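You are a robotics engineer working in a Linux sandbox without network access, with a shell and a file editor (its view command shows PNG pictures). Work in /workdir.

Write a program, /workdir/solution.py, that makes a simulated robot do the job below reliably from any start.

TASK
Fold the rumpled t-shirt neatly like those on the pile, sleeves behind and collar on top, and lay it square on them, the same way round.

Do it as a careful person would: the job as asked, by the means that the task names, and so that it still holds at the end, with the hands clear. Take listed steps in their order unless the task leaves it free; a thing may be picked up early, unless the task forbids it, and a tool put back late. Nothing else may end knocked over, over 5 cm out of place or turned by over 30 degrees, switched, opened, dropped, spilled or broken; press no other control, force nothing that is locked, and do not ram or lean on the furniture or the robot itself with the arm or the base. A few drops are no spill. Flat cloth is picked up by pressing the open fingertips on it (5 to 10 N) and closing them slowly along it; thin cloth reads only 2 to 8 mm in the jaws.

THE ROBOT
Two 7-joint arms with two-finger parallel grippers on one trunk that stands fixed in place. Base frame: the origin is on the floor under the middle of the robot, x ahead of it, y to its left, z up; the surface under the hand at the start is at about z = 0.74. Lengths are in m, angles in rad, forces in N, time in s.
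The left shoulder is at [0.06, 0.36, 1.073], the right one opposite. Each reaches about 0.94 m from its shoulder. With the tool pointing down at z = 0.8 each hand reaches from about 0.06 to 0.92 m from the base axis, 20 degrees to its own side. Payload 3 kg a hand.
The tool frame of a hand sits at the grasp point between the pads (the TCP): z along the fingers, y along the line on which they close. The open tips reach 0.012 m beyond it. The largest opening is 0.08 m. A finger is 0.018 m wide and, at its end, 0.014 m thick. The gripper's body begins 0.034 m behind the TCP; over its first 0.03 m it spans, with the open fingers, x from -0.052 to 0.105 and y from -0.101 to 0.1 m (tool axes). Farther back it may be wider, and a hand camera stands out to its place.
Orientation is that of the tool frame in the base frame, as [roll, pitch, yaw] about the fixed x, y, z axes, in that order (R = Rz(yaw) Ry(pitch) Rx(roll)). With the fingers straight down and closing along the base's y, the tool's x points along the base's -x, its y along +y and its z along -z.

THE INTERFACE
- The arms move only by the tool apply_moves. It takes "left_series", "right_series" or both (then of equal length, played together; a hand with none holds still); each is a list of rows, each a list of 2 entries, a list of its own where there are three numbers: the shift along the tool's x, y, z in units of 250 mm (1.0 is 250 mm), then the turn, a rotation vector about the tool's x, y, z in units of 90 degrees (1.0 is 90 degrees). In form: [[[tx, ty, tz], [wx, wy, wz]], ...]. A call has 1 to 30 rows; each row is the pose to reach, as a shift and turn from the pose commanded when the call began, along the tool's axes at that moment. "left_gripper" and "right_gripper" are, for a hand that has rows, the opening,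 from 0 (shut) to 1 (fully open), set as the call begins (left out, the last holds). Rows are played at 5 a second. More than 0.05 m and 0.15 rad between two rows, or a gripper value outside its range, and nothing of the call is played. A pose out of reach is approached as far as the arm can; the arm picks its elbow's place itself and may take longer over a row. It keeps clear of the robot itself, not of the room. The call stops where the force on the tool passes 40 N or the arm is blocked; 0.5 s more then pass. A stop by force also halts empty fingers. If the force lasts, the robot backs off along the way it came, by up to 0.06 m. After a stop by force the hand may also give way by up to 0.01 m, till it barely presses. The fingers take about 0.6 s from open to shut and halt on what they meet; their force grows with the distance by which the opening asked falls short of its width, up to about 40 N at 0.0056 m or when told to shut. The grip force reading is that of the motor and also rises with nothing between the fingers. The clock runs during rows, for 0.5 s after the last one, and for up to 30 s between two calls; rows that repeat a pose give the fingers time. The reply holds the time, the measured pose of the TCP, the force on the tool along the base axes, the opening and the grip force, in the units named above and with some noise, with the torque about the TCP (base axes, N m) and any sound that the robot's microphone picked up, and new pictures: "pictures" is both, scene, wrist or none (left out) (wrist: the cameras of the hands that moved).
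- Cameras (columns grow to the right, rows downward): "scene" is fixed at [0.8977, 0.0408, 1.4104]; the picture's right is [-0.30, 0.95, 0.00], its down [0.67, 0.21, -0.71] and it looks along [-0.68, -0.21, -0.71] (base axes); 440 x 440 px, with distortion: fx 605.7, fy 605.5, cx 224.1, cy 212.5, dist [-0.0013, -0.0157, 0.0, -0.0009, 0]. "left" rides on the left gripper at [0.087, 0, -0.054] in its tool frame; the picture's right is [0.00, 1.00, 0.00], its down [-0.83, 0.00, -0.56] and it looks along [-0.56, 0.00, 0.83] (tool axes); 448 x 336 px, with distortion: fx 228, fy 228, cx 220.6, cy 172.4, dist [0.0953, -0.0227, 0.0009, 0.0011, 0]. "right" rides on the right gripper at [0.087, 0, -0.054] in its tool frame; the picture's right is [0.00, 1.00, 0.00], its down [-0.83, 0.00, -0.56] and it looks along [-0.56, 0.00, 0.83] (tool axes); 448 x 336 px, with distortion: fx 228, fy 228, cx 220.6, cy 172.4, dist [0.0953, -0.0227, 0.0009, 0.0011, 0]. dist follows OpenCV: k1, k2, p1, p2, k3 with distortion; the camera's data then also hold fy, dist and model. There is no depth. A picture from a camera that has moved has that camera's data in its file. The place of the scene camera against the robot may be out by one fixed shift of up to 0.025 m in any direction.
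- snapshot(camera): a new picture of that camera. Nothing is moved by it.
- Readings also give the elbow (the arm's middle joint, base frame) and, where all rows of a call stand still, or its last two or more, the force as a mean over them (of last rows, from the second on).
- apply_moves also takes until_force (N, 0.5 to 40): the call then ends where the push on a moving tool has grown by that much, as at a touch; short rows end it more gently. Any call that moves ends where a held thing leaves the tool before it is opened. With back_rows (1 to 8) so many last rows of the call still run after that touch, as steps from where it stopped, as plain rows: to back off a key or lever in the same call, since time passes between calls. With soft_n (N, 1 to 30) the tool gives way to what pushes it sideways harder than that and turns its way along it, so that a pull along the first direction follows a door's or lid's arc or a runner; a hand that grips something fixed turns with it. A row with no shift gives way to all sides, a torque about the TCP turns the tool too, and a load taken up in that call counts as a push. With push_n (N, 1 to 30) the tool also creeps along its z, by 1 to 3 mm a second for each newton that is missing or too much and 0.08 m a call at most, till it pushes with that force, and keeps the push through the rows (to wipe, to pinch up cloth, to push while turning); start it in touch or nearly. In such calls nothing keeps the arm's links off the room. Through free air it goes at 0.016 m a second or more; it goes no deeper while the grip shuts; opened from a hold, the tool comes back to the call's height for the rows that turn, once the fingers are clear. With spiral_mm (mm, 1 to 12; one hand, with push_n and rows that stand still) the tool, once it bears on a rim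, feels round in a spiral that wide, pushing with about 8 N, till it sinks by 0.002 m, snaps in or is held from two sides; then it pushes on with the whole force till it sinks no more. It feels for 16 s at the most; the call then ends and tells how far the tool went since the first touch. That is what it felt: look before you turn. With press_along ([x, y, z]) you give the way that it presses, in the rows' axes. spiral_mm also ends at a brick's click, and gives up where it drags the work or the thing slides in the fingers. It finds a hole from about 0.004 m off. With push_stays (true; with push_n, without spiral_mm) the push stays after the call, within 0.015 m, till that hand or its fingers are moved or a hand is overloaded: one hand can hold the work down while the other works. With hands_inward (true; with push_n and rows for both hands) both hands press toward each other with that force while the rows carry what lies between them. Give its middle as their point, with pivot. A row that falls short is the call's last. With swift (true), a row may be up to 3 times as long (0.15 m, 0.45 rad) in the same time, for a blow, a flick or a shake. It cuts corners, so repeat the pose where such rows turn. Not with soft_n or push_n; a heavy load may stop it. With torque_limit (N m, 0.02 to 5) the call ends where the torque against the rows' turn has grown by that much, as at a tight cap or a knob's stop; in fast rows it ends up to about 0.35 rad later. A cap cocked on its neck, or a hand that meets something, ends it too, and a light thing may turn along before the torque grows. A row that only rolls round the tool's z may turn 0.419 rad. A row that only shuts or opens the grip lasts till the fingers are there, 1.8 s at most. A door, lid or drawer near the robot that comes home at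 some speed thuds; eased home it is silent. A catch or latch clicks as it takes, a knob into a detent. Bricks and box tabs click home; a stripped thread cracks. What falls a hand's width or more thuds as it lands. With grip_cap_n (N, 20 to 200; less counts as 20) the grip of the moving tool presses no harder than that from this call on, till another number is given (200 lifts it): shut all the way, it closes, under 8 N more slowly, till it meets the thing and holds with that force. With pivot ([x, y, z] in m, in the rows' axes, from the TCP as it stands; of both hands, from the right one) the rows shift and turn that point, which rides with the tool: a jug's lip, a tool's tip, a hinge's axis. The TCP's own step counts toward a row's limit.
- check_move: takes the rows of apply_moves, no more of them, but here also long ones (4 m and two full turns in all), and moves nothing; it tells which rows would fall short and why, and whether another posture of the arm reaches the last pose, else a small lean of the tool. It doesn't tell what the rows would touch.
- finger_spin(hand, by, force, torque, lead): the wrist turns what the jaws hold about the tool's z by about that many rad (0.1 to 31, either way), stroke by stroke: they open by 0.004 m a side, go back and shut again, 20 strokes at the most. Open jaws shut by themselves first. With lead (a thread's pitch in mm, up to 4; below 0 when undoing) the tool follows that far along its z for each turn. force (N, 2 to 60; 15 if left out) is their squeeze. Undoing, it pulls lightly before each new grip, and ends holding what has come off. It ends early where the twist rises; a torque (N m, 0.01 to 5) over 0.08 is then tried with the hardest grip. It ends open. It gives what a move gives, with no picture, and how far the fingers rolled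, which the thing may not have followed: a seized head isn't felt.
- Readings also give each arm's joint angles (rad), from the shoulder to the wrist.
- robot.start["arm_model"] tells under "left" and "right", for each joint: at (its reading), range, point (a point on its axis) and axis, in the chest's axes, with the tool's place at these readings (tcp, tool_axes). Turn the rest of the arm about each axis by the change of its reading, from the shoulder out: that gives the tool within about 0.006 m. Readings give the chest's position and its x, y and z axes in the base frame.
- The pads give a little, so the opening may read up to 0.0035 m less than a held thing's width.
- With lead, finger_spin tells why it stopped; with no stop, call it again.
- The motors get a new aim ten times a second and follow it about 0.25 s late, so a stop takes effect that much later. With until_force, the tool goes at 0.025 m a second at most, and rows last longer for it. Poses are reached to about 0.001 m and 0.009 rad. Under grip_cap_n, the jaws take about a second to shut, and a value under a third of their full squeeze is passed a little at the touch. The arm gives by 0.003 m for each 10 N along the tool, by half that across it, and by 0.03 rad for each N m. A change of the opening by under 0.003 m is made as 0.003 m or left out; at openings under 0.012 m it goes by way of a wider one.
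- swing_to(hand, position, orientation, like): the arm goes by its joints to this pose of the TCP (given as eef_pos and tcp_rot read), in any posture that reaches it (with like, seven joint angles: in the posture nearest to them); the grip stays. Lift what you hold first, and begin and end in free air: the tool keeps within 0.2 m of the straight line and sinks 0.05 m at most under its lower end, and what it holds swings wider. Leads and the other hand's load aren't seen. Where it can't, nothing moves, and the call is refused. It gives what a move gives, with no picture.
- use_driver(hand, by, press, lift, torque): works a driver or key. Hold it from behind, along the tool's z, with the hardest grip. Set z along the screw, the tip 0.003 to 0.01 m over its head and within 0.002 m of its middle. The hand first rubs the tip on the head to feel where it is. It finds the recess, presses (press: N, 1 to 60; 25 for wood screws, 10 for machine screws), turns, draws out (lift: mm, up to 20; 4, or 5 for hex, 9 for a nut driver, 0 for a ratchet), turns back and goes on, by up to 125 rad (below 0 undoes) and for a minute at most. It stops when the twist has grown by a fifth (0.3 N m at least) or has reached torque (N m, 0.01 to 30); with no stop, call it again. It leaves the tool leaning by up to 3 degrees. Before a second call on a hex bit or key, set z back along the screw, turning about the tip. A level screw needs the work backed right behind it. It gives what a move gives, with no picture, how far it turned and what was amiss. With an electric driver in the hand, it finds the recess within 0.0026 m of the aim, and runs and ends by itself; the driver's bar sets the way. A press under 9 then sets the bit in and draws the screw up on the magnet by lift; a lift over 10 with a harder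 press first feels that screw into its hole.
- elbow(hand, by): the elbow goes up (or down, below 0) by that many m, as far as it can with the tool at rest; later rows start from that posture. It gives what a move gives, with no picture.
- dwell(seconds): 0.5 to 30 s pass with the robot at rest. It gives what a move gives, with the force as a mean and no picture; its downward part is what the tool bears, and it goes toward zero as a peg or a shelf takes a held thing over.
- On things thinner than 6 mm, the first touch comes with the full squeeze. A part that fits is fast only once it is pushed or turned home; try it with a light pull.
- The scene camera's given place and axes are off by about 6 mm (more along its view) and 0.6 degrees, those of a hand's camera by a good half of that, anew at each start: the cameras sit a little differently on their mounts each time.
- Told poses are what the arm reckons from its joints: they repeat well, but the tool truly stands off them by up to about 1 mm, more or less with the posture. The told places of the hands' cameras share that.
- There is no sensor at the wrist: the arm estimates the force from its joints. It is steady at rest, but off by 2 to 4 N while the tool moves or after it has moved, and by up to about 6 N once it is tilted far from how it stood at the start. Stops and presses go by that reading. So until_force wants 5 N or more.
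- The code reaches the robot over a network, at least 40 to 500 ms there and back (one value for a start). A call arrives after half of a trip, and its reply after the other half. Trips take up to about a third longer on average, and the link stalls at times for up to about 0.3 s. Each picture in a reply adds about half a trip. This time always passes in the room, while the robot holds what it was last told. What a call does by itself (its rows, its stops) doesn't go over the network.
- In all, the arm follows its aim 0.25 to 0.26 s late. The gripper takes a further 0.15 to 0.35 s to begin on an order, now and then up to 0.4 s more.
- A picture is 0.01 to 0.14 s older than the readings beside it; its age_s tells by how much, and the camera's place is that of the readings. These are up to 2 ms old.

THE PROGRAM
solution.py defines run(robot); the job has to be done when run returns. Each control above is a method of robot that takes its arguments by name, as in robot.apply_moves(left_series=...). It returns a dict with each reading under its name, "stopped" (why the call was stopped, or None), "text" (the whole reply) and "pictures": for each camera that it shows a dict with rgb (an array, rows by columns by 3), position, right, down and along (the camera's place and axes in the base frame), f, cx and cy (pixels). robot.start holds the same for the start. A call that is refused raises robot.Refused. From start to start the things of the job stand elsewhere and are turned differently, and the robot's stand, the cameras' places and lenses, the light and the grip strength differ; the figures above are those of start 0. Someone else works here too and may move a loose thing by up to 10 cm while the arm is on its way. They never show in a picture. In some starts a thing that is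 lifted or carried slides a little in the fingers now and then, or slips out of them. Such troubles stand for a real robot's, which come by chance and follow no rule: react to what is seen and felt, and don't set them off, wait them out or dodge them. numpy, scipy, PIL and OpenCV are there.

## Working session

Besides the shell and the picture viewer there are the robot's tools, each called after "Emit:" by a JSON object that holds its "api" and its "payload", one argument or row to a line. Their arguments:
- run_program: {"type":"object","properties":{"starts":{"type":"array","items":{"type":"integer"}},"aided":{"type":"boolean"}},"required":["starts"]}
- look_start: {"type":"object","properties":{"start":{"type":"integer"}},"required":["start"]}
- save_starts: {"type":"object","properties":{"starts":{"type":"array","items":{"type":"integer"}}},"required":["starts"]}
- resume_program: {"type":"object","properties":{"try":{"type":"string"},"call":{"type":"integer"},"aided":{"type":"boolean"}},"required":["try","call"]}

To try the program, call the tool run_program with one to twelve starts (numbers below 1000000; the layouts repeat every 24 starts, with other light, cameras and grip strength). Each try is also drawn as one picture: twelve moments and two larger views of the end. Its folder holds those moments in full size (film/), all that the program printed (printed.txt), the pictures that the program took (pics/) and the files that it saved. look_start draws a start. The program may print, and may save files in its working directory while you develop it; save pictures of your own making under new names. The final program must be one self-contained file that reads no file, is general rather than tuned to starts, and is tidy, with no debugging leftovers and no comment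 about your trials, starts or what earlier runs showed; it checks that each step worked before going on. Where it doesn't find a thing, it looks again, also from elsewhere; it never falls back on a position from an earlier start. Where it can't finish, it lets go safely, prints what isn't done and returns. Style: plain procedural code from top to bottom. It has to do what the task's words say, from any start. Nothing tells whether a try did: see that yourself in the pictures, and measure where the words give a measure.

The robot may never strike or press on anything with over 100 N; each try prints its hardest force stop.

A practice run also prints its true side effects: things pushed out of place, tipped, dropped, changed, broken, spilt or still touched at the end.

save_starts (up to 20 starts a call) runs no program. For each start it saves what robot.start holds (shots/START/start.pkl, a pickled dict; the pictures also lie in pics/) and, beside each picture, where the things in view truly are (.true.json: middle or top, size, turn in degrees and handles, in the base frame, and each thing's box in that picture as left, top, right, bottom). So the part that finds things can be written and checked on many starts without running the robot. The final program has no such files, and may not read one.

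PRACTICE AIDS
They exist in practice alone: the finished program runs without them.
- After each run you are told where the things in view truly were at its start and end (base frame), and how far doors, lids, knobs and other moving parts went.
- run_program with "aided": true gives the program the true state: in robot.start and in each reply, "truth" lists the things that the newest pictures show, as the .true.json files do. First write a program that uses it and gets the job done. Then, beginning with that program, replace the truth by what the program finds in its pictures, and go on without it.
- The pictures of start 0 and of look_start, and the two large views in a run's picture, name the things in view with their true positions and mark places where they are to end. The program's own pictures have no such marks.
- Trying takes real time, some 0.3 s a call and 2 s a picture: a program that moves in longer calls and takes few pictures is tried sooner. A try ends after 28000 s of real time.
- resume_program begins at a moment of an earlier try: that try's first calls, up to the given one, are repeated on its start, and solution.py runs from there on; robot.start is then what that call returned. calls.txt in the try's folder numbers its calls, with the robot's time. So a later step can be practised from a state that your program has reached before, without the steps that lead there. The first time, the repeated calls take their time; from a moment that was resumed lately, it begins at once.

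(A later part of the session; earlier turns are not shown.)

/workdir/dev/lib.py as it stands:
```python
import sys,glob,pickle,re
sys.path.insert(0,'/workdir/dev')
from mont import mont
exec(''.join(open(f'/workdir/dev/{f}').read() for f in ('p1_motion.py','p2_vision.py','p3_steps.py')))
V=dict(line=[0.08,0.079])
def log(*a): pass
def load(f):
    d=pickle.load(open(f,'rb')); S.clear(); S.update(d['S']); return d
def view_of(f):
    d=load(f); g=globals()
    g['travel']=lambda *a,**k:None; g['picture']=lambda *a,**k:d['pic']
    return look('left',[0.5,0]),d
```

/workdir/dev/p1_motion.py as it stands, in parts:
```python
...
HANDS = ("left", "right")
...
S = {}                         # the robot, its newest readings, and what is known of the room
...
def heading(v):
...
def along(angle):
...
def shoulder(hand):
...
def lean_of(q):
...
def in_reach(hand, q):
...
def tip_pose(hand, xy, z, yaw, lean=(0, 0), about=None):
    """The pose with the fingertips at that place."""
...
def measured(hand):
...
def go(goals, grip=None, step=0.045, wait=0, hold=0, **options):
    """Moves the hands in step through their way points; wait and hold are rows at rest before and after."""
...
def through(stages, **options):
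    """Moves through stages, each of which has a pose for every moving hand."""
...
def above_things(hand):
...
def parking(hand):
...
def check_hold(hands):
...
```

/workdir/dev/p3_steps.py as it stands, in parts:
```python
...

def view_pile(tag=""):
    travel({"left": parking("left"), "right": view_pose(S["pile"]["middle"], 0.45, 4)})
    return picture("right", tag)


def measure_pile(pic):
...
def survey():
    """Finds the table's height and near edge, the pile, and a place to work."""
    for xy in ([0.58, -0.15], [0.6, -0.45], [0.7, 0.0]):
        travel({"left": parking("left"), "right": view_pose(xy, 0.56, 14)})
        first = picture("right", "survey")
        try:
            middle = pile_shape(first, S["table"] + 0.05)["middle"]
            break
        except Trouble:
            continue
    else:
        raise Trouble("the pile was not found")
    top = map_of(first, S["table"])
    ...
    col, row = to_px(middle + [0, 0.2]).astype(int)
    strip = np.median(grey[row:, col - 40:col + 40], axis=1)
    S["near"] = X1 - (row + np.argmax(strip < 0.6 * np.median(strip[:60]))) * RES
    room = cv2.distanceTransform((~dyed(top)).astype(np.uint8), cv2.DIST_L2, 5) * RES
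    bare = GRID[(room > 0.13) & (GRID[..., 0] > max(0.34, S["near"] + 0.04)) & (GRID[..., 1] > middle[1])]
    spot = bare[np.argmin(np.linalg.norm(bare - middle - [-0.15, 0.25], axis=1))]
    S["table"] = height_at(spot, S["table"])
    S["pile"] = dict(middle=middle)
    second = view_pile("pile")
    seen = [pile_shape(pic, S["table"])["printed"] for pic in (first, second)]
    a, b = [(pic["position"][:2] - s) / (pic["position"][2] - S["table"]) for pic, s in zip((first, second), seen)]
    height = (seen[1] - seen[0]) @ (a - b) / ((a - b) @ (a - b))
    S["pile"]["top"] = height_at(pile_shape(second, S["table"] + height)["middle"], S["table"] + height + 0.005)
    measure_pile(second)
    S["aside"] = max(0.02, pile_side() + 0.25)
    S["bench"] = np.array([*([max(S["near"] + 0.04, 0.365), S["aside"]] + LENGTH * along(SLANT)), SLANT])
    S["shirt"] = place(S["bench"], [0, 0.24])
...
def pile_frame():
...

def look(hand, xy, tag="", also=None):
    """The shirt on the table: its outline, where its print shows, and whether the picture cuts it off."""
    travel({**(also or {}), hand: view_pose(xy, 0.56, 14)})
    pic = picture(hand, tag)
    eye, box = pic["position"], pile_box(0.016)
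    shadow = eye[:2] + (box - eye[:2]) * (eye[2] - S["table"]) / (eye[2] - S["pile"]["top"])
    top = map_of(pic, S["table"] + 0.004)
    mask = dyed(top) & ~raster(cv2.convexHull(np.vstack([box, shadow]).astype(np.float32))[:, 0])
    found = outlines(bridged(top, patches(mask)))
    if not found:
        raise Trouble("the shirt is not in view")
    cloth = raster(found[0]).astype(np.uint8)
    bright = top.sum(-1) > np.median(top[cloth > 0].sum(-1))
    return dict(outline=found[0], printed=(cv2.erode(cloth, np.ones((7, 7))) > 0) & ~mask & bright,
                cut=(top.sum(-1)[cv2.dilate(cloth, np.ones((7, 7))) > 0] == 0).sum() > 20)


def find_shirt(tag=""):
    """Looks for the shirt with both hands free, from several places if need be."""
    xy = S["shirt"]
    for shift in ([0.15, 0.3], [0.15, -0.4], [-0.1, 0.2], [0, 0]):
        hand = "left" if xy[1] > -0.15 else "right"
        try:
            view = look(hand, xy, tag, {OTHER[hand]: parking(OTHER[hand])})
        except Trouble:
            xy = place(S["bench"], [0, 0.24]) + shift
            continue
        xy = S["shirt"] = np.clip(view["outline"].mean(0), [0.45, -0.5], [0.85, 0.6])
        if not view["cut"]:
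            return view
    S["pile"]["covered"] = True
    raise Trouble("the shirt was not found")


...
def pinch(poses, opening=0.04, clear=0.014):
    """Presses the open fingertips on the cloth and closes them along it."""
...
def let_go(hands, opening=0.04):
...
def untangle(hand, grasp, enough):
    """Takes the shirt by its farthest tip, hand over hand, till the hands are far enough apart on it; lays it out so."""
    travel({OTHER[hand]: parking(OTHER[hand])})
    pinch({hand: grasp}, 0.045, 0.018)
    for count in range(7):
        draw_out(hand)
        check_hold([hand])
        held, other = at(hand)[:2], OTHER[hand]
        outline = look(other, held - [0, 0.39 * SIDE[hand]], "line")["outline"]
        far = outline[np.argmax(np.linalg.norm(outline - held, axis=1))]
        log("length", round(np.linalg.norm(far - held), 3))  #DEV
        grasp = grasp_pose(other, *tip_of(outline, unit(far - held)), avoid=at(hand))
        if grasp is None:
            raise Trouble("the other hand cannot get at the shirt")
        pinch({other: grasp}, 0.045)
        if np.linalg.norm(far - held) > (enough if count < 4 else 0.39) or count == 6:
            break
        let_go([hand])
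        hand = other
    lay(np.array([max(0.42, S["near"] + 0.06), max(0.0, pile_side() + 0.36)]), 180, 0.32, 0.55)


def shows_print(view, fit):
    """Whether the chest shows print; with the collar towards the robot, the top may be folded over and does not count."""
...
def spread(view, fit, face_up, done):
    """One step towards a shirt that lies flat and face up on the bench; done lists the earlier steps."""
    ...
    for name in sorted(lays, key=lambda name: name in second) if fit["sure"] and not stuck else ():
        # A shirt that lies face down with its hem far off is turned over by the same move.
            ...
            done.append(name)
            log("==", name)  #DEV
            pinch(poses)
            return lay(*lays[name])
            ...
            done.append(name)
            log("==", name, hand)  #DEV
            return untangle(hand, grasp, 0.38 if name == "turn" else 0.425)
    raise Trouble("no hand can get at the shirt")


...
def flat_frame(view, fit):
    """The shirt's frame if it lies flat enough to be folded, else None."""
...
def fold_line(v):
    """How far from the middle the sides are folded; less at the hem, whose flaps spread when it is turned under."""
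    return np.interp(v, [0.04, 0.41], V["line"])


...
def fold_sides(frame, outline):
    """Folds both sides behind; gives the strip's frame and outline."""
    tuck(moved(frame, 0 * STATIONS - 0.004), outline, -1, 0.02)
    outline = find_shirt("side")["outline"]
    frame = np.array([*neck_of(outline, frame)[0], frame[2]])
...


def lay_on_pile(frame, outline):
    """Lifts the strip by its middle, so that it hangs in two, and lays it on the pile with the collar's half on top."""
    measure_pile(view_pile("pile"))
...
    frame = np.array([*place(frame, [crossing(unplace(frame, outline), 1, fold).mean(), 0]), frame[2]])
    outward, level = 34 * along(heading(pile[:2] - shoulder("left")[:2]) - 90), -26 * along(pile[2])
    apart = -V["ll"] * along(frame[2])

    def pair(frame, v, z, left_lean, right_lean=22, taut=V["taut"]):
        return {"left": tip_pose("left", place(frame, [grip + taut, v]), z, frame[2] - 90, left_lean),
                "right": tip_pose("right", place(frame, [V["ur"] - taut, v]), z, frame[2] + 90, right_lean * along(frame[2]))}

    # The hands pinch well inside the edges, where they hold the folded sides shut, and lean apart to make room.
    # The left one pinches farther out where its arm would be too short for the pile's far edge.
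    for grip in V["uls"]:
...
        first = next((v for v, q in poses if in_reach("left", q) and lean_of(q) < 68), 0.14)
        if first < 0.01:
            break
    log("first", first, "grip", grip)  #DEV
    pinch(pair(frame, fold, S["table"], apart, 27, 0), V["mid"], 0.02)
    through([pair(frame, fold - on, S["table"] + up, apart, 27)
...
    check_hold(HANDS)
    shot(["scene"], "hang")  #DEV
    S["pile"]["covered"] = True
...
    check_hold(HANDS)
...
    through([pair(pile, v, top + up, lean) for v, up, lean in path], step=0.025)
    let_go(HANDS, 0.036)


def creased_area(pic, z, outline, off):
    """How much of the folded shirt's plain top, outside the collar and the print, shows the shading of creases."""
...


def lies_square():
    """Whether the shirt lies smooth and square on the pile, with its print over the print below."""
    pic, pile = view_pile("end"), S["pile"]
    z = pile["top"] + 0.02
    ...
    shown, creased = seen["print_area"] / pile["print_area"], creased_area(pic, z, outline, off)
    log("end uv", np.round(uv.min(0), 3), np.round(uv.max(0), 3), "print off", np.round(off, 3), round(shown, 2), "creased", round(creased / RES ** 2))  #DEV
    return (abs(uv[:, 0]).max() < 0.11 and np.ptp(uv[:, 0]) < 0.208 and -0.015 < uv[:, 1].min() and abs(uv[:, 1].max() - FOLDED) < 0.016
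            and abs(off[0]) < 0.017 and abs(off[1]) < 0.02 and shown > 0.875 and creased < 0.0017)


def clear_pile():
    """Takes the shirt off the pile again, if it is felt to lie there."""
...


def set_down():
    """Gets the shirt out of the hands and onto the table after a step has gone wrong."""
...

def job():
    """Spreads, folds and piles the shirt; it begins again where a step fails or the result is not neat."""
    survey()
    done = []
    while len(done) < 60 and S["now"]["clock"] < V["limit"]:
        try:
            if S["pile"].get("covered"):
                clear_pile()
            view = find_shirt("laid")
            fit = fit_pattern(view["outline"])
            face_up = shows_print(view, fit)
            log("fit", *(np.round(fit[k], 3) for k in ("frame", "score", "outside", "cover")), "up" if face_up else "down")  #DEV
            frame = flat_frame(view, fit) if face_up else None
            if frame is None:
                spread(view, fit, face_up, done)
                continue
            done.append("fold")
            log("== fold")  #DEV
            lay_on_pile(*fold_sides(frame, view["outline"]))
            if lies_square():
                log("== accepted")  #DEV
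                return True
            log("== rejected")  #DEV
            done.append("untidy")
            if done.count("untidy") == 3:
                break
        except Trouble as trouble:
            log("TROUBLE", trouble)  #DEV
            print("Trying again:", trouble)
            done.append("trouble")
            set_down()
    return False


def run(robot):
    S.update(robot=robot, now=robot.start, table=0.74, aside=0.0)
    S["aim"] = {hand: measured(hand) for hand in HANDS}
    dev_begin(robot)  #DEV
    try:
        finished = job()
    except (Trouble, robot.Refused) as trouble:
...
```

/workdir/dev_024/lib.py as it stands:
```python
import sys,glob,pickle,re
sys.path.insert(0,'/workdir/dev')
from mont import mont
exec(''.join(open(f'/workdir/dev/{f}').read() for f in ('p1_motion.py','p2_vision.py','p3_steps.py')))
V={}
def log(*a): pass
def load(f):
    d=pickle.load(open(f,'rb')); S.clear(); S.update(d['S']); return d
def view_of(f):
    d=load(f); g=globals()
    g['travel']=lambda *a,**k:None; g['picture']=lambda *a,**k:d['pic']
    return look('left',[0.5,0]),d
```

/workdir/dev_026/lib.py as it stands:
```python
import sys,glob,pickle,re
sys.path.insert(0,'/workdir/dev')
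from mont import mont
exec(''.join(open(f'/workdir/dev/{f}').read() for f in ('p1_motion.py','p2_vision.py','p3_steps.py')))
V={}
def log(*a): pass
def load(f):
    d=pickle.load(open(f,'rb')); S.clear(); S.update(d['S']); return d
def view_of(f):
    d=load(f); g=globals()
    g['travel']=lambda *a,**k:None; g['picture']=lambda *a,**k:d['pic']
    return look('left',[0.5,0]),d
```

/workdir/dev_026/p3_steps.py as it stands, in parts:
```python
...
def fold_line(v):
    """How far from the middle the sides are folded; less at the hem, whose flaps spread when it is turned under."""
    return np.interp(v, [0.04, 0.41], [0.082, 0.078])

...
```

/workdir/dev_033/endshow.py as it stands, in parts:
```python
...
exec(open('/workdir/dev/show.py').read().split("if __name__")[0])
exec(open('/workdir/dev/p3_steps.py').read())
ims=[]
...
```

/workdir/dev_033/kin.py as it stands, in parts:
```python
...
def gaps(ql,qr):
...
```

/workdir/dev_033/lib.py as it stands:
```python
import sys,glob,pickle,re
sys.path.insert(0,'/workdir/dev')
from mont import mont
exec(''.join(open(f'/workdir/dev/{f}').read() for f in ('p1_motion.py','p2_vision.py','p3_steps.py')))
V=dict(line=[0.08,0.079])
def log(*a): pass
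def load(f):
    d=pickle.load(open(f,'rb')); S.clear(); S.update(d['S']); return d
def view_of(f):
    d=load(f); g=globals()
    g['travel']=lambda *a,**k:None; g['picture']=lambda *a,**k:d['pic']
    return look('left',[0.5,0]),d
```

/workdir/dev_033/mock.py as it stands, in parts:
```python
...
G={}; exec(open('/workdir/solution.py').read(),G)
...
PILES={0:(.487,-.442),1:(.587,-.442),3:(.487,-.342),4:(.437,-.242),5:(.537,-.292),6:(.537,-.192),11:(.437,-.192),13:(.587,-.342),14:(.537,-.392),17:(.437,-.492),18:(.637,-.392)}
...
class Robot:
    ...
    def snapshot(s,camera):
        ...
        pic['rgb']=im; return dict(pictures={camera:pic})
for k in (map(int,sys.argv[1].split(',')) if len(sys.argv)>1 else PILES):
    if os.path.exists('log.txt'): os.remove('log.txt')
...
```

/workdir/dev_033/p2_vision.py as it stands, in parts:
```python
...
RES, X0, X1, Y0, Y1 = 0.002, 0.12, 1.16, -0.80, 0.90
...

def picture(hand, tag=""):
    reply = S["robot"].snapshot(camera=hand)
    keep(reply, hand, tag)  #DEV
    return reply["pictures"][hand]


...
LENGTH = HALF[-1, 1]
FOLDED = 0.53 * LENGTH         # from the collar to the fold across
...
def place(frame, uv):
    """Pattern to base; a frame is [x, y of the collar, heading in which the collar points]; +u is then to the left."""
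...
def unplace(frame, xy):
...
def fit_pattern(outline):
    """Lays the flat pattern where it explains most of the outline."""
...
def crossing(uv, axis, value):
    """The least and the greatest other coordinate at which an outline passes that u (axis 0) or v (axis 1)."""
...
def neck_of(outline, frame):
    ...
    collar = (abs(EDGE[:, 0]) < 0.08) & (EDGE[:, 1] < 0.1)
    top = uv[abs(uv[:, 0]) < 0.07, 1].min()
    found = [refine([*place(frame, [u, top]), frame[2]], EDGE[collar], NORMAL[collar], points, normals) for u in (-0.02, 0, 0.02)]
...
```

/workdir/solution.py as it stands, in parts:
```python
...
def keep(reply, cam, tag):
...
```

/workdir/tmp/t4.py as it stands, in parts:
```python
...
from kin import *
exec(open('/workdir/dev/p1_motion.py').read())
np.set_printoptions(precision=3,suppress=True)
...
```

```bash
cd /workdir; cat > tmp/t11.py <<'E'
import sys
runs=sys.argv[1].split(','); sys.argv=['x']
exec(open('/workdir/dev/lib.py').read())
for run in runs:
  for dd in sorted(glob.glob(f'/workdir/runs/{run}_*')):
    L=open(dd+'/log.txt').read()
    fr=re.findall(r'^strip (\[.*?\])',L,re.M)
    if not fr: continue
    fr=np.array(eval(fr[0]))
    for f in sorted(glob.glob(dd+'/*_side_*.pkl'))[:2]:
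        d=load(f)
        for t in d['truth'] or []:
            if 'folded' not in t['name'] and 'shirt' in t['name']:
                print(dd.split('/')[-1],f[-13:],np.round(unplace(fr,np.array(t['own_corners'])[...,:2])*1000).astype(int).tolist(),[int(p[2]*1000) for p in t['own_corners']])
E
python3 tmp/t11.py 026,033; python3 - <<'E'
import pickle,glob
f=glob.glob('/workdir/runs/034_start73/*hang*.pkl')[0]
d=pickle.load(open(f,'rb')); print([t for t in d['truth'] if 'folded' not in t['name']])
E
```

```text
026_start114 14_side_l.pkl [[141, 436], [-23, 418], [39, 81], [203, 129]] [752, 742, 741, 743]
026_start114 15_side_l.pkl [[14, 433], [-15, 419], [43, 84], [-60, 95]] [742, 741, 741, 745]
026_start73 10_side_l.pkl [[152, 440], [-32, 426], [47, 88], [202, 142]] [757, 742, 741, 748]
026_start73 11_side_l.pkl [[13, 440], [-31, 426], [51, 88], [-50, 102]] [742, 742, 741, 745]
026_start74 11_side_l.pkl [[140, 438], [-23, 426], [54, 97], [199, 132]] [741, 742, 741, 742]
026_start74 12_side_l.pkl [[7, 428], [-21, 420], [59, 100], [-33, 100]] [748, 742, 741, 756]
026_start78 13_side_l.pkl [[176, 423], [-30, 432], [40, 101], [234, 95]] [753, 742, 741, 755]
026_start78 14_side_l.pkl [[7, 420], [-28, 428], [40, 102], [-29, 87]] [744, 742, 741, 750]
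026_start89 12_side_l.pkl [[138, 432], [-51, 424], [35, 92], [213, 115]] [754, 742, 741, 742]
026_start89 13_side_l.pkl [[26, 433], [-49, 424], [38, 92], [-45, 92]] [742, 741, 741, 749]
026_start90 12_side_l.pkl [[167, 437], [-46, 420], [59, 90], [195, 150]] [751, 743, 741, 751]
026_start90 13_side_l.pkl [[6, 438], [-44, 421], [63, 91], [-51, 97]] [742, 742, 741, 745]
026_start97 16_side_l.pkl [[154, 426], [-35, 419], [44, 89], [156, 135]] [737, 742, 741, 741]
026_start97 17_side_l.pkl [[10, 429], [-35, 419], [48, 94], [-39, 88]] [742, 742, 741, 750]
026_start98 15_side_l.pkl [[130, 417], [-15, 429], [50, 89], [125, 79]] [753, 742, 741, 751]
026_start98 16_side_l.pkl [[29, 424], [-14, 428], [55, 86], [1, 90]] [742, 742, 741, 745]
033_start113 10_side_l.pkl [[147, 433], [-32, 424], [36, 84], [207, 109]] [756, 742, 741, 743]
033_start113 11_side_l.pkl [[4, 432], [-24, 425], [39, 86], [-15, 94]] [741, 742, 741, 745]
033_start119 10_side_l.pkl [[139, 413], [-37, 422], [21, 102], [135, 137]] [750, 742, 741, 741]
033_start119 11_side_l.pkl [[27, 421], [-37, 420], [22, 102], [-46, 78]] [742, 742, 741, 745]
033_start121 09_side_l.pkl [[153, 427], [-23, 410], [46, 94], [209, 113]] [739, 742, 741, 745]
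033_start121 10_side_l.pkl [[17, 428], [-14, 414], [50, 99], [-22, 93]] [744, 742, 741, 746]
033_start122 15_side_l.pkl [[167, 417], [-27, 432], [51, 92], [248, 95]] [749, 742, 741, 755]
033_start122 16_side_l.pkl [[18, 425], [-28, 430], [58, 90], [-24, 83]] [743, 742, 741, 745]
033_start138 10_side_l.pkl [[160, 412], [-22, 439], [39, 100], [126, 92]] [750, 742, 742, 767]
033_start138 11_side_l.pkl [[9, 414], [-24, 430], [-12, 110], [-39, 85]] [743, 742, 760, 745]
033_start143 10_side_l.pkl [[170, 432], [-30, 426], [64, 85], [185, 136]] [750, 741, 741, 741]
033_start143 11_side_l.pkl [[12, 430], [-26, 425], [65, 85], [-49, 93]] [742, 742, 741, 745]
033_start145 09_side_l.pkl [[136, 415], [-24, 432], [56, 94], [200, 113]] [752, 742, 741, 741]
033_start145 10_side_l.pkl [[38, 421], [-27, 425], [60, 91], [-43, 82]] [742, 742, 741, 745]
033_start146 12_side_l.pkl [[173, 428], [-20, 424], [48, 91], [236, 90]] [749, 742, 741, 751]
033_start146 13_side_l.pkl [[-3, 417], [-20, 423], [56, 94], [-17, 78]] [744, 742, 741, 747]
033_start85 11_side_l.pkl [[152, 432], [-20, 411], [56, 74], [191, 128]] [745, 741, 741, 741]
033_start85 12_side_l.pkl [[23, 437], [-20, 412], [60, 74], [-45, 101]] [742, 742, 741, 745]
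033_start96 13_side_l.pkl [[141, 436], [-19, 422], [40, 100], [166, 117]] [751, 742, 741, 741]
033_start96 14_side_l.pkl [[28, 437], [-10, 429], [42, 102], [-38, 95]] [742, 741, 741, 745]
[{'name': 'teal t-shirt', 'centre': [0.72, 0.095, 0.973], 'corners': [[0.702, 0.015, 0.975], [0.785, 0.027, 0.875], [0.759, 0.19, 0.902], [0.654, 0.164, 0.882]], 'top_z': 1.086, 'own_corners': [[0.694, 0.134, 0.862], [0.727, 0.053, 0.869], [0.704, 0.134, 0.917], [0.732, 0.071, 0.922]], 'lies_open': 0.1, 'neck': [0.739, 0.101, 0.87]}]
```

```bash
cd /workdir; cp -r dev dev_039; python3 - <<'E'
import re
def sub(s,a,b,n=1):
    assert s.count(a)>=1,(a,)
    assert n==0 or s.count(a)==n,(a,s.count(a))
    return s.replace(a,b)
p='dev/p1_motion.py'; s=open(p).read()
s='''"""Folds the rumpled t-shirt like those on the pile and lays it on them.

The robot finds the pile and the table, opens the shirt out till it lies flat and face up, folds each side with its
sleeve behind, lifts the strip by its middle and lays it on the pile. A hand's camera checks every step.
"""
'''+s
open(p,'w').write(s)

p='dev/p2_vision.py'; s=open(p).read()
s=sub(s,'''def picture(hand, tag=""):
    reply = S["robot"].snapshot(camera=hand)
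    keep(reply, hand, tag)  #DEV
    return reply["pictures"][hand]
''','''def picture(hand):
    return S["robot"].snapshot(camera=hand)["pictures"][hand]
''')
s=sub(s,"0.07, 1].min()","0.07, 1].min(initial=LENGTH)")
open(p,'w').write(s)

p='dev/p3_steps.py'; s=open(p).read()
s=sub(s,'def view_pile(tag=""):','def view_pile():'); s=sub(s,'picture("right", tag)','picture("right")')
s=sub(s,'picture("right", "survey")','picture("right")'); s=sub(s,'view_pile("pile")','view_pile()',2); s=sub(s,'view_pile("end")','view_pile()')
s=sub(s,'def look(hand, xy, tag="", also=None):','def look(hand, xy, also=None):'); s=sub(s,'picture(hand, tag)','picture(hand)')
s=sub(s,'def find_shirt(tag=""):','def find_shirt():'); s=sub(s,'look(hand, xy, tag, {','look(hand, xy, {')
s=sub(s,', "line")["outline"]',')["outline"]'); s=sub(s,'find_shirt("side")','find_shirt()',2); s=sub(s,'find_shirt("laid")','find_shirt()')
s=sub(s,'V["line"]','[0.082, 0.078]')
a=s.index('def lay_on_pile'); b=s.index('def creased_area')
s=s[:a]+'''def lay_on_pile(frame, outline):
    """Lifts the strip by its middle, so that it hangs in two, and lays it on the pile with the collar's half on top."""
    measure_pile(view_pile())
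    pile, top, fold, last = pile_frame(), S["pile"]["top"], FOLDED + 0.001, FOLDED - 0.017
    frame = np.array([*place(frame, [crossing(unplace(frame, outline), 1, fold).mean(), 0]), frame[2]])
    outward = 34 * along(heading(pile[:2] - shoulder("left")[:2]) - 90)
    apart, level = -26 * along(frame[2]), -26 * along(pile[2])

    # The hands lean apart to make room, and draw the cloth between them taut once they have it.
    def pair(frame, v, z, left_lean, right_lean=22, taut=0.004):
        return {"left": tip_pose("left", place(frame, [left_u + taut, v]), z, frame[2] - 90, left_lean),
                "right": tip_pose("right", place(frame, [-0.034 - taut, v]), z, frame[2] + 90, right_lean * along(frame[2]))}

    # They pinch well inside the edges, where they hold the folded sides shut; the left one goes farther out
    # only where its arm would be too short to bring the collar to the pile's far edge.
    for left_u in (0.034, 0.045, 0.055, 0.06):
        poses = ((v, pair(pile, v, top + 0.208, outward)["left"]) for v in np.arange(0.004, 0.14, 0.002))
        first = next((v for v, q in poses if in_reach("left", q) and lean_of(q) < 68), 0.14)
        if first < 0.015:
            break
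    log("first", first, "grip", left_u)  #DEV
    pinch(pair(frame, fold, S["table"], apart, 27, 0), 0.06, 0.02)
    through([pair(frame, fold - on, S["table"] + up, apart, 27)
             for on, up in ((0, 0.015), (0.10, 0.135), (0.16, 0.245), (0.12, 0.33))], step=0.025)
    check_hold(HANDS)
    S["pile"]["covered"] = True
    through([pair(pile, first + 0.004, top + 0.255, outward)], step=0.025, hold=3)
    check_hold(HANDS)
    path = ((first, 0.208, outward), ((first + last) / 2, 0.109, outward), (last - 0.017, 0.036, level), (last, 0.02, level))
    through([pair(pile, v, top + up, lean) for v, up, lean in path], step=0.025)
    let_go(HANDS, 0.036)


'''+s[b:]
s=sub(s,'''    log("end uv", np.round(uv.min(0), 3), np.round(uv.max(0), 3), "print off", np.round(off, 3), round(shown, 2), "creased", round(creased / RES ** 2))  #DEV
''','''    print(f"On the pile: {100 * np.ptp(uv[:, 0]):.1f} x {100 * np.ptp(uv[:, 1]):.1f} cm, {100 * off[0]:.1f} cm to the left, "
          f"{100 * off[1]:.1f} cm short, {shown:.0%} of the print shows, {1e4 * creased:.0f} square cm creased.")
''')
s=sub(s,"and shown > 0.875 and creased < 0.0017)","and shown > 0.87 and creased < 0.0019)")
s=sub(s,"abs(uv[:, 0]).max() < 0.11 and","abs(uv[:, 0]).max() < 0.112 and")
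s=sub(s,"and abs(off[0]) < 0.017 and abs(off[1]) < 0.02 ","and abs(off[0]) < 0.017 and abs(off[1]) < 0.021 ")
s=sub(s,'''            log("==", name)  #DEV
''','''            print("Laying the shirt out by its", name)
''')
s=sub(s,'''            log("==", name, hand)  #DEV
''','''            print("Turning the shirt face up" if name == "turn" else "Untangling the shirt")
''')
a=s.index('def job():')
s=s[:a]+'''def job():
    """Spreads, folds and piles the shirt; it begins again where a step fails or the result is not neat."""
    survey()
    done = []
    while len(done) < 80 and S["now"]["clock"] < GIVE_UP:
        try:
            if S["pile"].get("covered"):
                clear_pile()
            view = find_shirt()
            fit = fit_pattern(view["outline"])
            face_up = shows_print(view, fit)
            log("fit", *(np.round(fit[k], 3) for k in ("frame", "score", "outside", "cover")), "up" if face_up else "down")  #DEV
            frame = flat_frame(view, fit) if face_up else None
            if frame is None:
                spread(view, fit, face_up, done)
                continue
            done.append("fold")
            print("Folding the shirt")
            lay_on_pile(*fold_sides(frame, view["outline"]))
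            if lies_square():
                return "The shirt lies folded on the pile."
            if S["now"]["clock"] > LAST_REFOLD:
                return "Not done: the shirt lies folded on the pile, but not quite neatly."
        except Trouble as trouble:
            print("Trying again:", trouble)
            done.append("trouble")
            set_down()
    return "Not done: the shirt could not be folded and piled."


def run(robot):
    S.update(robot=robot, now=robot.start, table=0.74, aside=0.0)
    S["aim"] = {hand: measured(hand) for hand in HANDS}
    try:
        outcome = job()
    except (Trouble, robot.Refused) as trouble:
        outcome = f"Not done: the shirt is not folded and piled, because {trouble}."
    for hand in HANDS:
        go({hand: [above_things(hand), parking(hand)]}, grip={hand: 1})
    print(outcome)
'''
s=sub(s,'''def lay_on_pile(''','''def lay_on_pile(''')
s=sub(s,'''def clear_pile():''','''# ---------------------------------------------------------------- the whole job

LAST_REFOLD, GIVE_UP = 700, 1500        # robot time (s) after which an untidy fold is left as it is, and after which all ends


def clear_pile():''')
open(p,'w').write(s)
open('dev/tidy.py','w').write('''src=''.join(l for f in ('p1_motion','p2_vision','p3_steps') for l in open(f'/workdir/dev/{f}.py') if '#DEV' not in l)
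compile(src,'solution.py','exec'); open('/workdir/solution.py','w').write(src)
''')
E
python3 dev/tidy.py; python3 -m pyflakes solution.py; grep -n 'V\[\|log(\|note(\|keep(\|shot(' solution.py; wc solution.py; awk 'length>140' solution.py | wc -l; head -20 runs/033_start85/calls.txt; ls runs/033_start85/pics | head; cat runs/033_start85/pics/$(ls runs/033_start85/pics | grep json | sed -n 5p)
```

```text
333:    return S["robot"].snapshot(camera=hand)["pictures"][hand]
  973  5920 44548 solution.py
0
1 2.2 s apply_moves
2 2.3 s snapshot
3 5.3 s apply_moves
4 7.2 s apply_moves
5 9.0 s apply_moves
6 12.6 s apply_moves
7 12.7 s snapshot
8 14.9 s apply_moves
9 16.7 s apply_moves
10 18.6 s apply_moves
11 20.4 s apply_moves
12 23.9 s apply_moves
13 24.0 s snapshot
14 27.5 s apply_moves
15 31.0 s swing_to
16 32.9 s apply_moves
17 34.7 s apply_moves
18 36.5 s apply_moves
19 38.5 s apply_moves
20 45.9 s apply_moves
000_left.json
000_left.png
000_right.json
000_right.png
000_scene.json
000_scene.png
002_right.json
002_right.png
009_right.json
009_right.png
{"position": [0.5543, -0.3404, 1.1883], "right": [-0.0007, 1.0, -0.0005], "down": [0.9973, 0.0007, 0.0735], "along": [0.0735, -0.0005, -0.9973], "f": 228.0, "cx": 220.6, "cy": 172.4, "fy": 228.0, "dist": [0.0953, -0.0227, 0.0009, 0.0011, 0], "model": "radial", "age_s": 0.016}
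python3.13: No module named pyflakes
```

```bash
cd /workdir; python3 - <<'E'
s=open('dev/mock.py').read()
a=s.index("for k in (map(int")
s=s[:a]+'''G['LAST_REFOLD']=0; G['GIVE_UP']=400
for k in (map(int,sys.argv[1].split(',')) if len(sys.argv)>1 else PILES):
    L=[]; G['print']=lambda *a: L.append(' '.join(map(str,a))[:26])
    S.clear(); r=Robot(k); G['run'](r)
    print(k,'t',round(r.t),L); print('   ',*list(dict.fromkeys(r.msgs))[:5],sep='\\n    ') if r.msgs else 0
'''
open('dev/mock.py','w').write(s)
E
time python3 dev/mock.py; python3 - <<'E'
import ast,builtins
src=open('/workdir/solution.py').read(); t=ast.parse(src)
defs={n.name for n in t.body if isinstance(n,(ast.FunctionDef,ast.ClassDef))}
used={n.id for n in ast.walk(t) if isinstance(n,ast.Name) and isinstance(n.ctx,ast.Load)}
stored={n.id for n in ast.walk(t) if isinstance(n,ast.Name) and isinstance(n.ctx,ast.Store)}|{a.arg for n in ast.walk(t) if isinstance(n,ast.arguments) for a in n.args+([n.kwarg] if n.kwarg else [])+([n.vararg] if n.vararg else [])}|{n.name for n in ast.walk(t) if isinstance(n,(ast.FunctionDef,ast.ExceptHandler))}
print('unused defs',defs-used); print('undefined',used-stored-defs-set(dir(builtins))); print('unused vars',{n.id for n in ast.walk(t) if isinstance(n,ast.Name) and isinstance(n.ctx,ast.Store)}-used)
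E
```

```text
0 t 296 ['Untangling the shirt', 'Turning the shirt face up', 'Laying the shirt out by it', 'Folding the shirt', 'On the pile: 16.0 x 19.0 c', 'Not done: the shirt lies f']
   
    GAP (0.133, 'cam', 'cam') ['swing_to', 'swing', 'swing_all']
    GAP (0.132, 'cam', 'cam') ['pinch', 'lay_on_pile']
    GAP (0.132, 'cam', 'cam') ['elbow', 'drop_elbow', 'pinch']
1 t 295 ['Untangling the shirt', 'Turning the shirt face up', 'Laying the shirt out by it', 'Folding the shirt', 'On the pile: 16.0 x 19.0 c', 'Not done: the shirt lies f']
3 t 296 ['Untangling the shirt', 'Turning the shirt face up', 'Laying the shirt out by it', 'Folding the shirt', 'On the pile: 16.0 x 19.0 c', 'Not done: the shirt lies f']
   
    GAP (0.133, 'cam', 'cam') ['swing_to', 'swing', 'swing_all']
    GAP (0.132, 'cam', 'cam') ['pinch', 'lay_on_pile']
    GAP (0.132, 'cam', 'cam') ['elbow', 'drop_elbow', 'pinch']
    GAP (0.133, 'hand', 'hand') ['lay_on_pile']
    GAP (0.134, 'hand', 'hand') ['lay_on_pile']
4 t 271 ['Untangling the shirt', 'Turning the shirt face up', 'Laying the shirt out by it', 'Folding the shirt', 'On the pile: 16.0 x 18.8 c', 'The shirt lies folded on t']
   
    GAP (0.133, 'cam', 'cam') ['swing_to', 'swing', 'swing_all']
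    GAP (0.133, 'cam', 'cam') ['pinch', 'lay_on_pile']
    GAP (0.133, 'cam', 'cam') ['elbow', 'drop_elbow', 'pinch']
    GAP (0.132, 'hand', 'hand') ['lay_on_pile']
    GAP (0.129, 'hand', 'hand') ['lay_on_pile']
5 t 270 ['Untangling the shirt', 'Turning the shirt face up', 'Laying the shirt out by it', 'Folding the shirt', 'On the pile: 16.0 x 19.0 c', 'Not done: the shirt lies f']
   
    GAP (0.133, 'cam', 'cam') ['swing_to', 'swing', 'swing_all']
    GAP (0.133, 'cam', 'cam') ['pinch', 'lay_on_pile']
    GAP (0.133, 'cam', 'cam') ['elbow', 'drop_elbow', 'pinch']
    GAP (0.131, 'hand', 'hand') ['lay_on_pile']
    GAP (0.134, 'hand', 'hand') ['lay_on_pile']
6 t 272 ['Untangling the shirt', 'Turning the shirt face up', 'Laying the shirt out by it', 'Folding the shirt', 'On the pile: 15.6 x 18.8 c', 'Not done: the shirt lies f']
   
    GAP (0.133, 'cam', 'cam') ['swing_to', 'swing', 'swing_all']
    GAP (0.133, 'cam', 'cam') ['pinch', 'lay_on_pile']
    GAP (0.133, 'cam', 'cam') ['elbow', 'drop_elbow', 'pinch']
    GAP (0.129, 'hand', 'hand') ['lay_on_pile']
11 t 275 ['Untangling the shirt', 'Turning the shirt face up', 'Laying the shirt out by it', 'Folding the shirt', 'On the pile: 16.0 x 19.2 c', 'Not done: the shirt lies f']
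   
    GAP (0.078, 'hand', 'flange') ['height_at', 'survey']
    GAP (0.133, 'cam', 'cam') ['swing_to', 'swing', 'swing_all']
    GAP (0.133, 'cam', 'cam') ['pinch', 'lay_on_pile']
    GAP (0.133, 'cam', 'cam') ['elbow', 'drop_elbow', 'pinch']
    GAP (0.131, 'hand', 'hand') ['lay_on_pile']
13 t 296 ['Untangling the shirt', 'Turning the shirt face up', 'Laying the shirt out by it', 'Folding the shirt', 'On the pile: 16.0 x 19.2 c', 'Not done: the shirt lies f']
   
    GAP (0.132, 'hand', 'hand') ['swing_to', 'swing', 'swing_all']
    GAP (0.133, 'cam', 'cam') ['pinch', 'lay_on_pile']
    GAP (0.133, 'cam', 'cam') ['elbow', 'drop_elbow', 'pinch']
14 t 295 ['Untangling the shirt', 'Turning the shirt face up', 'Laying the shirt out by it', 'Folding the shirt', 'On the pile: 16.0 x 19.0 c', 'Not done: the shirt lies f']
   
    GAP (0.133, 'cam', 'cam') ['swing_to', 'swing', 'swing_all']
    GAP (0.132, 'cam', 'cam') ['pinch', 'lay_on_pile']
    GAP (0.132, 'cam', 'cam') ['elbow', 'drop_elbow', 'pinch']
17 t 297 ['Untangling the shirt', 'Turning the shirt face up', 'Laying the shirt out by it', 'Folding the shirt', 'On the pile: 16.0 x 19.0 c', 'Not done: the shirt lies f']
   
    GAP (0.133, 'cam', 'cam') ['swing_to', 'swing', 'swing_all']
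    GAP (0.132, 'cam', 'cam') ['pinch', 'lay_on_pile']
    GAP (0.132, 'cam', 'cam') ['elbow', 'drop_elbow', 'pinch']
18 t 298 ['Untangling the shirt', 'Turning the shirt face up', 'Laying the shirt out by it', 'Folding the shirt', 'On the pile: 16.0 x 19.0 c', 'Not done: the shirt lies f']
unused defs {'run'}
undefined {'median_filter', 'np', 'cv2', 'Rot'}
unused vars {'_'}
real	0m41.759s
user	0m40.722s
sys	0m1.409s
```

```bash
cd /workdir; for d in runs/02[0-6]_* runs/033_*; do s=${d##*start}; echo "$((s%24)) $(grep -m1 'press<height_at' $d/log.txt | sed 's/.*| r \(\[[^]]*\]\).*/\1/')"; done | sort -n | awk '!seen[$1]++'; sed -i 's/-0.034 - taut/-0.035 - taut/; s/for left_u in (0.034,/for left_u in (0.035,/' dev/p3_steps.py; python3 dev/tidy.py; python3 dev/mock.py 4,6,11 | cut -c1-150; grep -n "def gaps" -A22 dev/kin.py
```

```text
0 [0.341, -0.198, 0.76]
1 [0.428, -0.192, 0.762]
2 [0.428, -0.188, 0.755]
3 [0.342, -0.088, 0.754]
4 [0.342, 0.012, 0.752]
5 [0.382, -0.04, 0.762]
6 
8 [0.342, -0.027, 0.753]
9 [0.378, 0.057, 0.752]
11 [0.342, 0.055, 0.757]
13 [0.422, -0.086, 0.764]
14 [0.381, -0.142, 0.762]
17 [0.341, -0.271, 0.755]
18 [0.474, -0.136, 0.752]
20 [0.382, -0.14, 0.764]
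23 [0.425, -0.18, 0.753]
4 t 271 ['Untangling the shirt', 'Turning the shirt face up', 'Laying the shirt out by it', 'Folding the shirt', 'On the pile: 16.0 x 18.8 c', 'The sh
   
    GAP (0.134, 'hand', 'hand') ['lay_on_pile']
    GAP (0.131, 'hand', 'hand') ['lay_on_pile']
    GAP (0.13, 'hand', 'hand') ['let_go', 'lay_on_pile']
6 t 272 ['Untangling the shirt', 'Turning the shirt face up', 'Laying the shirt out by it', 'Folding the shirt', 'On the pile: 15.6 x 18.8 c', 'Not do
   
    GAP (0.131, 'hand', 'hand') ['lay_on_pile']
11 t 275 ['Untangling the shirt', 'Turning the shirt face up', 'Laying the shirt out by it', 'Folding the shirt', 'On the pile: 16.0 x 19.2 c', 'Not d
   
    GAP (0.078, 'hand', 'flange') ['height_at', 'survey']
    GAP (0.133, 'hand', 'hand') ['lay_on_pile']
    GAP (0.128, 'hand', 'hand') ['lay_on_pile']
    GAP (0.128, 'hand', 'hand') ['let_go', 'lay_on_pile']
31:def gaps(ql,qr):
32-    L,R=chain('left',ql),chain('right',qr)
33-    return sorted((round(float(np.linalg.norm(a[:,None]-b[None],axis=2).min()),3),k,l) for k,a in L.items() for l,b in R.items())
34-if __name__=='__main__':
35-    import glob,re
36-    for f in sorted(glob.glob('/workdir/runs/0[12][089]_*/log.txt')):
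37-        seen=set()
38-        for l in open(f):
39-            if 'SHORT' in l and ('40 N' not in l or 'other arm' in l) and '[[' in l:
40-                q=eval(l[l.rindex('[['):]); g=gaps(*q)
41-                if g[0] in seen or g[0][0]>.25: continue
42-                seen.add(g[0]); print(f.split('/')[-2][:3]+f.split('start')[1][:2],l.split()[0],l.split()[1][:14],'LIM' if max(abs(q[0][0]),abs(q[1][0]),abs(q[0][2]))>2.84 else '','HIT' if '40 N' in l else '',g[:2])
```

```bash
cd /workdir; sed -n 1,30p dev/kin.py; python3 dev/kin.py | head -40; cat > tmp/t12.py <<'E'
import sys,glob,re,numpy as np
sys.path.insert(0,'/workdir/dev'); import kin
for f in sorted(glob.glob('/workdir/runs/0[23][3469]_*/log.txt')):
    out=[]
    for l in open(f):
        if ('lay_on_pile' in l) and l.count(' j[')==2:
            d=dict(re.findall(r'\| ([lr]) .*? j(\[[^]]*\])',l)); g=kin.gaps(eval(d['l']),eval(d['r']))[0]; out.append((g[0],g[1][0]+g[2][0],'S' if 'SHORT' in l else ''))
    if out: print(f.split('/')[-2],out)
E
python3 tmp/t12.py
```

```text
import pickle, numpy as np
from scipy.spatial.transform import Rotation as Rot
M=pickle.load(open('/workdir/shots/0/start.pkl','rb'))['arm_model']; CH=np.array([0,0,1.073])
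def rod(a,t):
    K=np.array([[0,-a[2],a[1]],[a[2],0,-a[0]],[-a[1],a[0],0]]); return np.eye(3)+np.sin(t)*K+(1-np.cos(t))*K@K
def fk(h,q):
    m=M[h]; R=np.eye(3); t=np.zeros(3); P=[];A=[]
    for i in range(7):
        a=np.array(m['axis'][i]); a/=np.linalg.norm(a); p=np.array(m['point'][i])
        P.append(R@p+t+CH); A.append(R@a)
        Ri=rod(a,q[i]-m['at'][i]); t=t+R@(p-Ri@p); R=R@Ri
    return np.array(P),np.array(A),R@np.array(m['tcp'])+t+CH,R@np.array(m['tool_axes']).T
def ik(h,p,R,q0=None):
    sd=1 if h=='left' else -1
    az=-sd*np.arctan2(p[1]-.36*sd,p[0]-.06)
    q=np.array([az,.3,0,2,0,.8,-.785]) if q0 is None else np.array(q0)
    if q0 is None:
        yaw=np.arctan2(-R[1,0],-R[0,0]); e=-sd*az-sd*np.pi/4; q[6]+=sd*((yaw-e+np.pi)%(2*np.pi)-np.pi)
    q[2]=0
    for _ in range(40):
        P,A,t,Rt=fk(h,q); e=np.r_[p-t,0.3*Rot.from_matrix(R@Rt.T).as_rotvec()]
        if np.linalg.norm(e)<1e-3: break
        J=np.vstack([np.cross(A,t-P).T,0.3*A.T]); J[:,2]=0
        d=J.T@np.linalg.solve(J@J.T+1e-4*np.eye(6),e); q+=d*min(1,.4/abs(d).max()); q[3]=max(q[3],.5)
    return q
def chain(h,q):
    P,A,t,R=fk(h,q); z=R[:,2]
    seg={'upper':(P[1],P[2]),'fore':(P[3],P[4]),'wrist':(P[4],t-.207*z),'flange':(t-.26*z,t-.1*z),
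         'hand':(t-.06*z-.07*R[:,1],t-.06*z+.07*R[:,1]),'cam':(t-.06*z,t-.06*z+.08*R[:,0])}
    return {k:a+(b-a)*np.linspace(0,1,12)[:,None] for k,(a,b) in seg.items()}
0180/ #66 through<lay LIM  [(0.102, 'hand', 'hand'), (0.11, 'cam', 'hand')]
01811 #27 draw_out<untan   [(0.114, 'flange', 'hand'), (0.121, 'wrist', 'hand')]
01811 #30 draw_out<set_d   [(0.116, 'flange', 'hand'), (0.122, 'wrist', 'hand')]
01811 #48 draw_out<untan   [(0.144, 'wrist', 'hand'), (0.145, 'flange', 'hand')]
01811 #51 draw_out<set_d   [(0.142, 'wrist', 'hand'), (0.143, 'flange', 'hand')]
01811 #69 draw_out<untan   [(0.125, 'flange', 'hand'), (0.129, 'wrist', 'hand')]
01811 #72 draw_out<set_d   [(0.13, 'flange', 'hand'), (0.131, 'wrist', 'hand')]
01811 #110 draw_out<untan   [(0.124, 'flange', 'hand'), (0.129, 'wrist', 'hand')]
01811 #132 draw_out<untan   [(0.143, 'wrist', 'hand'), (0.144, 'flange', 'hand')]
01813 #75 through<pinch  HIT [(0.058, 'hand', 'hand'), (0.111, 'hand', 'cam')]
01813 #101 through<pinch   [(0.131, 'hand', 'hand'), (0.135, 'cam', 'hand')]
01814 #58 through<pinch   [(0.077, 'hand', 'hand'), (0.125, 'cam', 'hand')]
01814 #68 through<lay LIM  [(0.247, 'hand', 'hand'), (0.269, 'hand', 'cam')]
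01818 #131 through<pinch LIM  [(0.109, 'hand', 'hand'), (0.179, 'cam', 'hand')]
01818 #137 through<pinch   [(0.153, 'fore', 'flange'), (0.16, 'fore', 'wrist')]
0183/ #68 through<pinch   [(0.087, 'hand', 'hand'), (0.104, 'hand', 'cam')]
0183/ #85 through<pinch   [(0.111, 'hand', 'hand'), (0.117, 'hand', 'cam')]
0185/ #58 through<pinch   [(0.117, 'hand', 'hand'), (0.13, 'hand', 'cam')]
0185/ #73 through<pinch   [(0.137, 'hand', 'hand'), (0.145, 'cam', 'hand')]
0185/ #123 draw_out<untan LIM  [(0.23, 'fore', 'hand'), (0.232, 'hand', 'hand')]
01911 #10 swing LIM  [(0.097, 'hand', 'hand'), (0.13, 'cam', 'hand')]
0200/ #18 swing<pinch   [(0.079, 'hand', 'flange'), (0.087, 'hand', 'wrist')]
0200/ #34 swing<pinch   [(0.08, 'hand', 'flange'), (0.08, 'hand', 'wrist')]
0201/ #21 draw_out<untan   [(0.109, 'hand', 'fore'), (0.11, 'cam', 'fore')]
0201/ #23 travel<set_dow   [(0.11, 'hand', 'fore'), (0.112, 'cam', 'fore')]
02013 #22 draw_out<untan   [(0.108, 'hand', 'flange'), (0.112, 'hand', 'fore')]
02013 #33 swing<pinch   [(0.077, 'hand', 'flange'), (0.1, 'hand', 'wrist')]
02013 #88 pinch<untangle   [(0.061, 'cam', 'flange'), (0.09, 'cam', 'wrist')]
02013 #97 draw_out<untan   [(0.046, 'cam', 'flange'), (0.076, 'hand', 'flange')]
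02013 #110 draw_out<untan   [(0.078, 'hand', 'flange'), (0.119, 'hand', 'wrist')]
02013 #112 travel<set_dow   [(0.079, 'hand', 'flange'), (0.12, 'hand', 'wrist')]
02014 #15 swing<pinch   [(0.08, 'hand', 'flange'), (0.082, 'hand', 'wrist')]
02014 #35 draw_out<untan   [(0.072, 'hand', 'flange'), (0.105, 'cam', 'flange')]
02014 #146 draw_out<untan   [(0.071, 'hand', 'flange'), (0.086, 'cam', 'flange')]
02014 #151 travel<look   [(0.073, 'hand', 'flange'), (0.089, 'cam', 'flange')]
02017 #16 swing<pinch   [(0.079, 'hand', 'flange'), (0.093, 'hand', 'wrist')]
02017 #54 draw_out<untan   [(0.06, 'cam', 'flange'), (0.075, 'hand', 'flange')]
02017 #56 travel<set_dow   [(0.058, 'cam', 'flange'), (0.076, 'hand', 'flange')]
02018 #113 travel<look   [(0.199, 'flange', 'fore'), (0.199, 'wrist', 'fore')]
02018 #118 swing<pinch   [(0.136, 'fore', 'flange'), (0.136, 'fore', 'wrist')]
024_start49 [(0.143, 'hh', ''), (0.143, 'hh', ''), (0.118, 'hh', ''), (0.123, 'hh', ''), (0.111, 'ch', ''), (0.129, 'hh', '')]
024_start50 [(0.15, 'hh', ''), (0.15, 'hh', ''), (0.12, 'hh', ''), (0.128, 'hh', ''), (0.155, 'hh', ''), (0.129, 'hh', '')]
024_start52 [(0.102, 'hh', ''), (0.102, 'hh', ''), (0.096, 'hh', 'S')]
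024_start53 [(0.167, 'ch', ''), (0.135, 'hh', ''), (0.107, 'hh', ''), (0.109, 'hh', ''), (0.133, 'hh', '')]
024_start56 [(0.167, 'hh', ''), (0.167, 'hh', ''), (0.132, 'hh', ''), (0.165, 'hh', ''), (0.125, 'hh', ''), (0.129, 'hh', '')]
024_start57 [(0.175, 'hh', ''), (0.129, 'hh', 'S')]
024_start65 [(0.101, 'ch', ''), (0.101, 'ch', ''), (0.149, 'hh', ''), (0.148, 'hh', ''), (0.143, 'hh', ''), (0.131, 'ch', '')]
024_start66 [(0.111, 'ch', ''), (0.157, 'hh', ''), (0.134, 'hh', ''), (0.101, 'hc', ''), (0.114, 'hh', '')]
026_start114 [(0.193, 'hh', ''), (0.206, 'hh', ''), (0.177, 'hh', ''), (0.149, 'hh', ''), (0.127, 'hh', '')]
026_start73 [(0.142, 'hh', ''), (0.097, 'hh', ''), (0.179, 'ch', ''), (0.147, 'hh', ''), (0.171, 'hh', '')]
026_start74 [(0.128, 'hh', ''), (0.167, 'hh', ''), (0.137, 'hc', ''), (0.09, 'hh', ''), (0.078, 'hh', '')]
026_start78 [(0.14, 'hh', ''), (0.141, 'hh', ''), (0.133, 'hh', ''), (0.165, 'hh', ''), (0.125, 'hh', '')]
026_start89 [(0.182, 'hh', ''), (0.161, 'hh', ''), (0.14, 'hh', ''), (0.149, 'ch', ''), (0.128, 'hh', '')]
026_start90 [(0.155, 'ch', ''), (0.135, 'hh', ''), (0.102, 'ch', ''), (0.119, 'cc', ''), (0.138, 'ch', '')]
026_start97 [(0.161, 'hh', ''), (0.135, 'hh', ''), (0.137, 'hc', ''), (0.148, 'hh', ''), (0.127, 'hc', '')]
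026_start98 [(0.154, 'hh', ''), (0.192, 'hh', ''), (0.131, 'hh', ''), (0.101, 'hh', ''), (0.12, 'hh', '')]
033_start113 [(0.174, 'hh', ''), (0.155, 'hh', ''), (0.139, 'hc', ''), (0.108, 'hc', ''), (0.119, 'hh', '')]
033_start119 [(0.139, 'hh', ''), (0.117, 'hh', ''), (0.15, 'ch', ''), (0.15, 'ch', ''), (0.147, 'hh', ''), (0.147, 'hh', ''), (0.188, 'hh', '')]
033_start121 [(0.149, 'hh', ''), (0.141, 'hh', ''), (0.156, 'hh', ''), (0.173, 'hc', ''), (0.125, 'ch', ''), (0.138, 'hh', ''), (0.144, 'hh', ''), (0.187, 'hh', ''), (0.193, 'cc', ''), (0.16, 'hh', ''), (0.146, 'hh', ''), (0.146, 'hh', '')]
033_start122 [(0.172, 'hh', ''), (0.094, 'hh', ''), (0.156, 'hh', ''), (0.167, 'hh', ''), (0.12, 'hh', ''), (0.108, 'hh', '')]
033_start138 [(0.128, 'hh', ''), (0.141, 'hh', ''), (0.141, 'hh', ''), (0.144, 'hh', ''), (0.155, 'hh', ''), (0.117, 'hh', '')]
033_start143 [(0.136, 'hh', ''), (0.113, 'hh', ''), (0.165, 'ch', ''), (0.163, 'hh', ''), (0.099, 'ch', ''), (0.12, 'hh', '')]
033_start145 [(0.104, 'hh', ''), (0.135, 'hh', ''), (0.156, 'hh', ''), (0.165, 'hh', ''), (0.178, 'hh', ''), (0.19, 'hh', '')]
033_start146 [(0.179, 'hh', ''), (0.139, 'hh', ''), (0.225, 'hh', ''), (0.164, 'hh', ''), (0.148, 'hh', ''), (0.156, 'hh', '')]
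033_start85 [(0.136, 'hh', ''), (0.123, 'hh', ''), (0.158, 'cc', ''), (0.141, 'hh', ''), (0.15, 'hh', '')]
033_start96 [(0.128, 'hh', ''), (0.158, 'hh', ''), (0.165, 'hh', ''), (0.164, 'hh', ''), (0.149, 'hh', '')]
034_start73 [(0.117, 'hh', ''), (0.227, 'cc', ''), (0.186, 'hh', ''), (0.18, 'hh', ''), (0.133, 'hh', '')]
036_start73 [(0.121, 'hh', ''), (0.195, 'hh', ''), (0.182, 'ch', ''), (0.197, 'ch', ''), (0.177, 'hh', '')]
039_start73 [(0.128, 'hh', ''), (0.202, 'hh', ''), (0.186, 'hh', ''), (0.174, 'hh', ''), (0.132, 'hh', '')]
```

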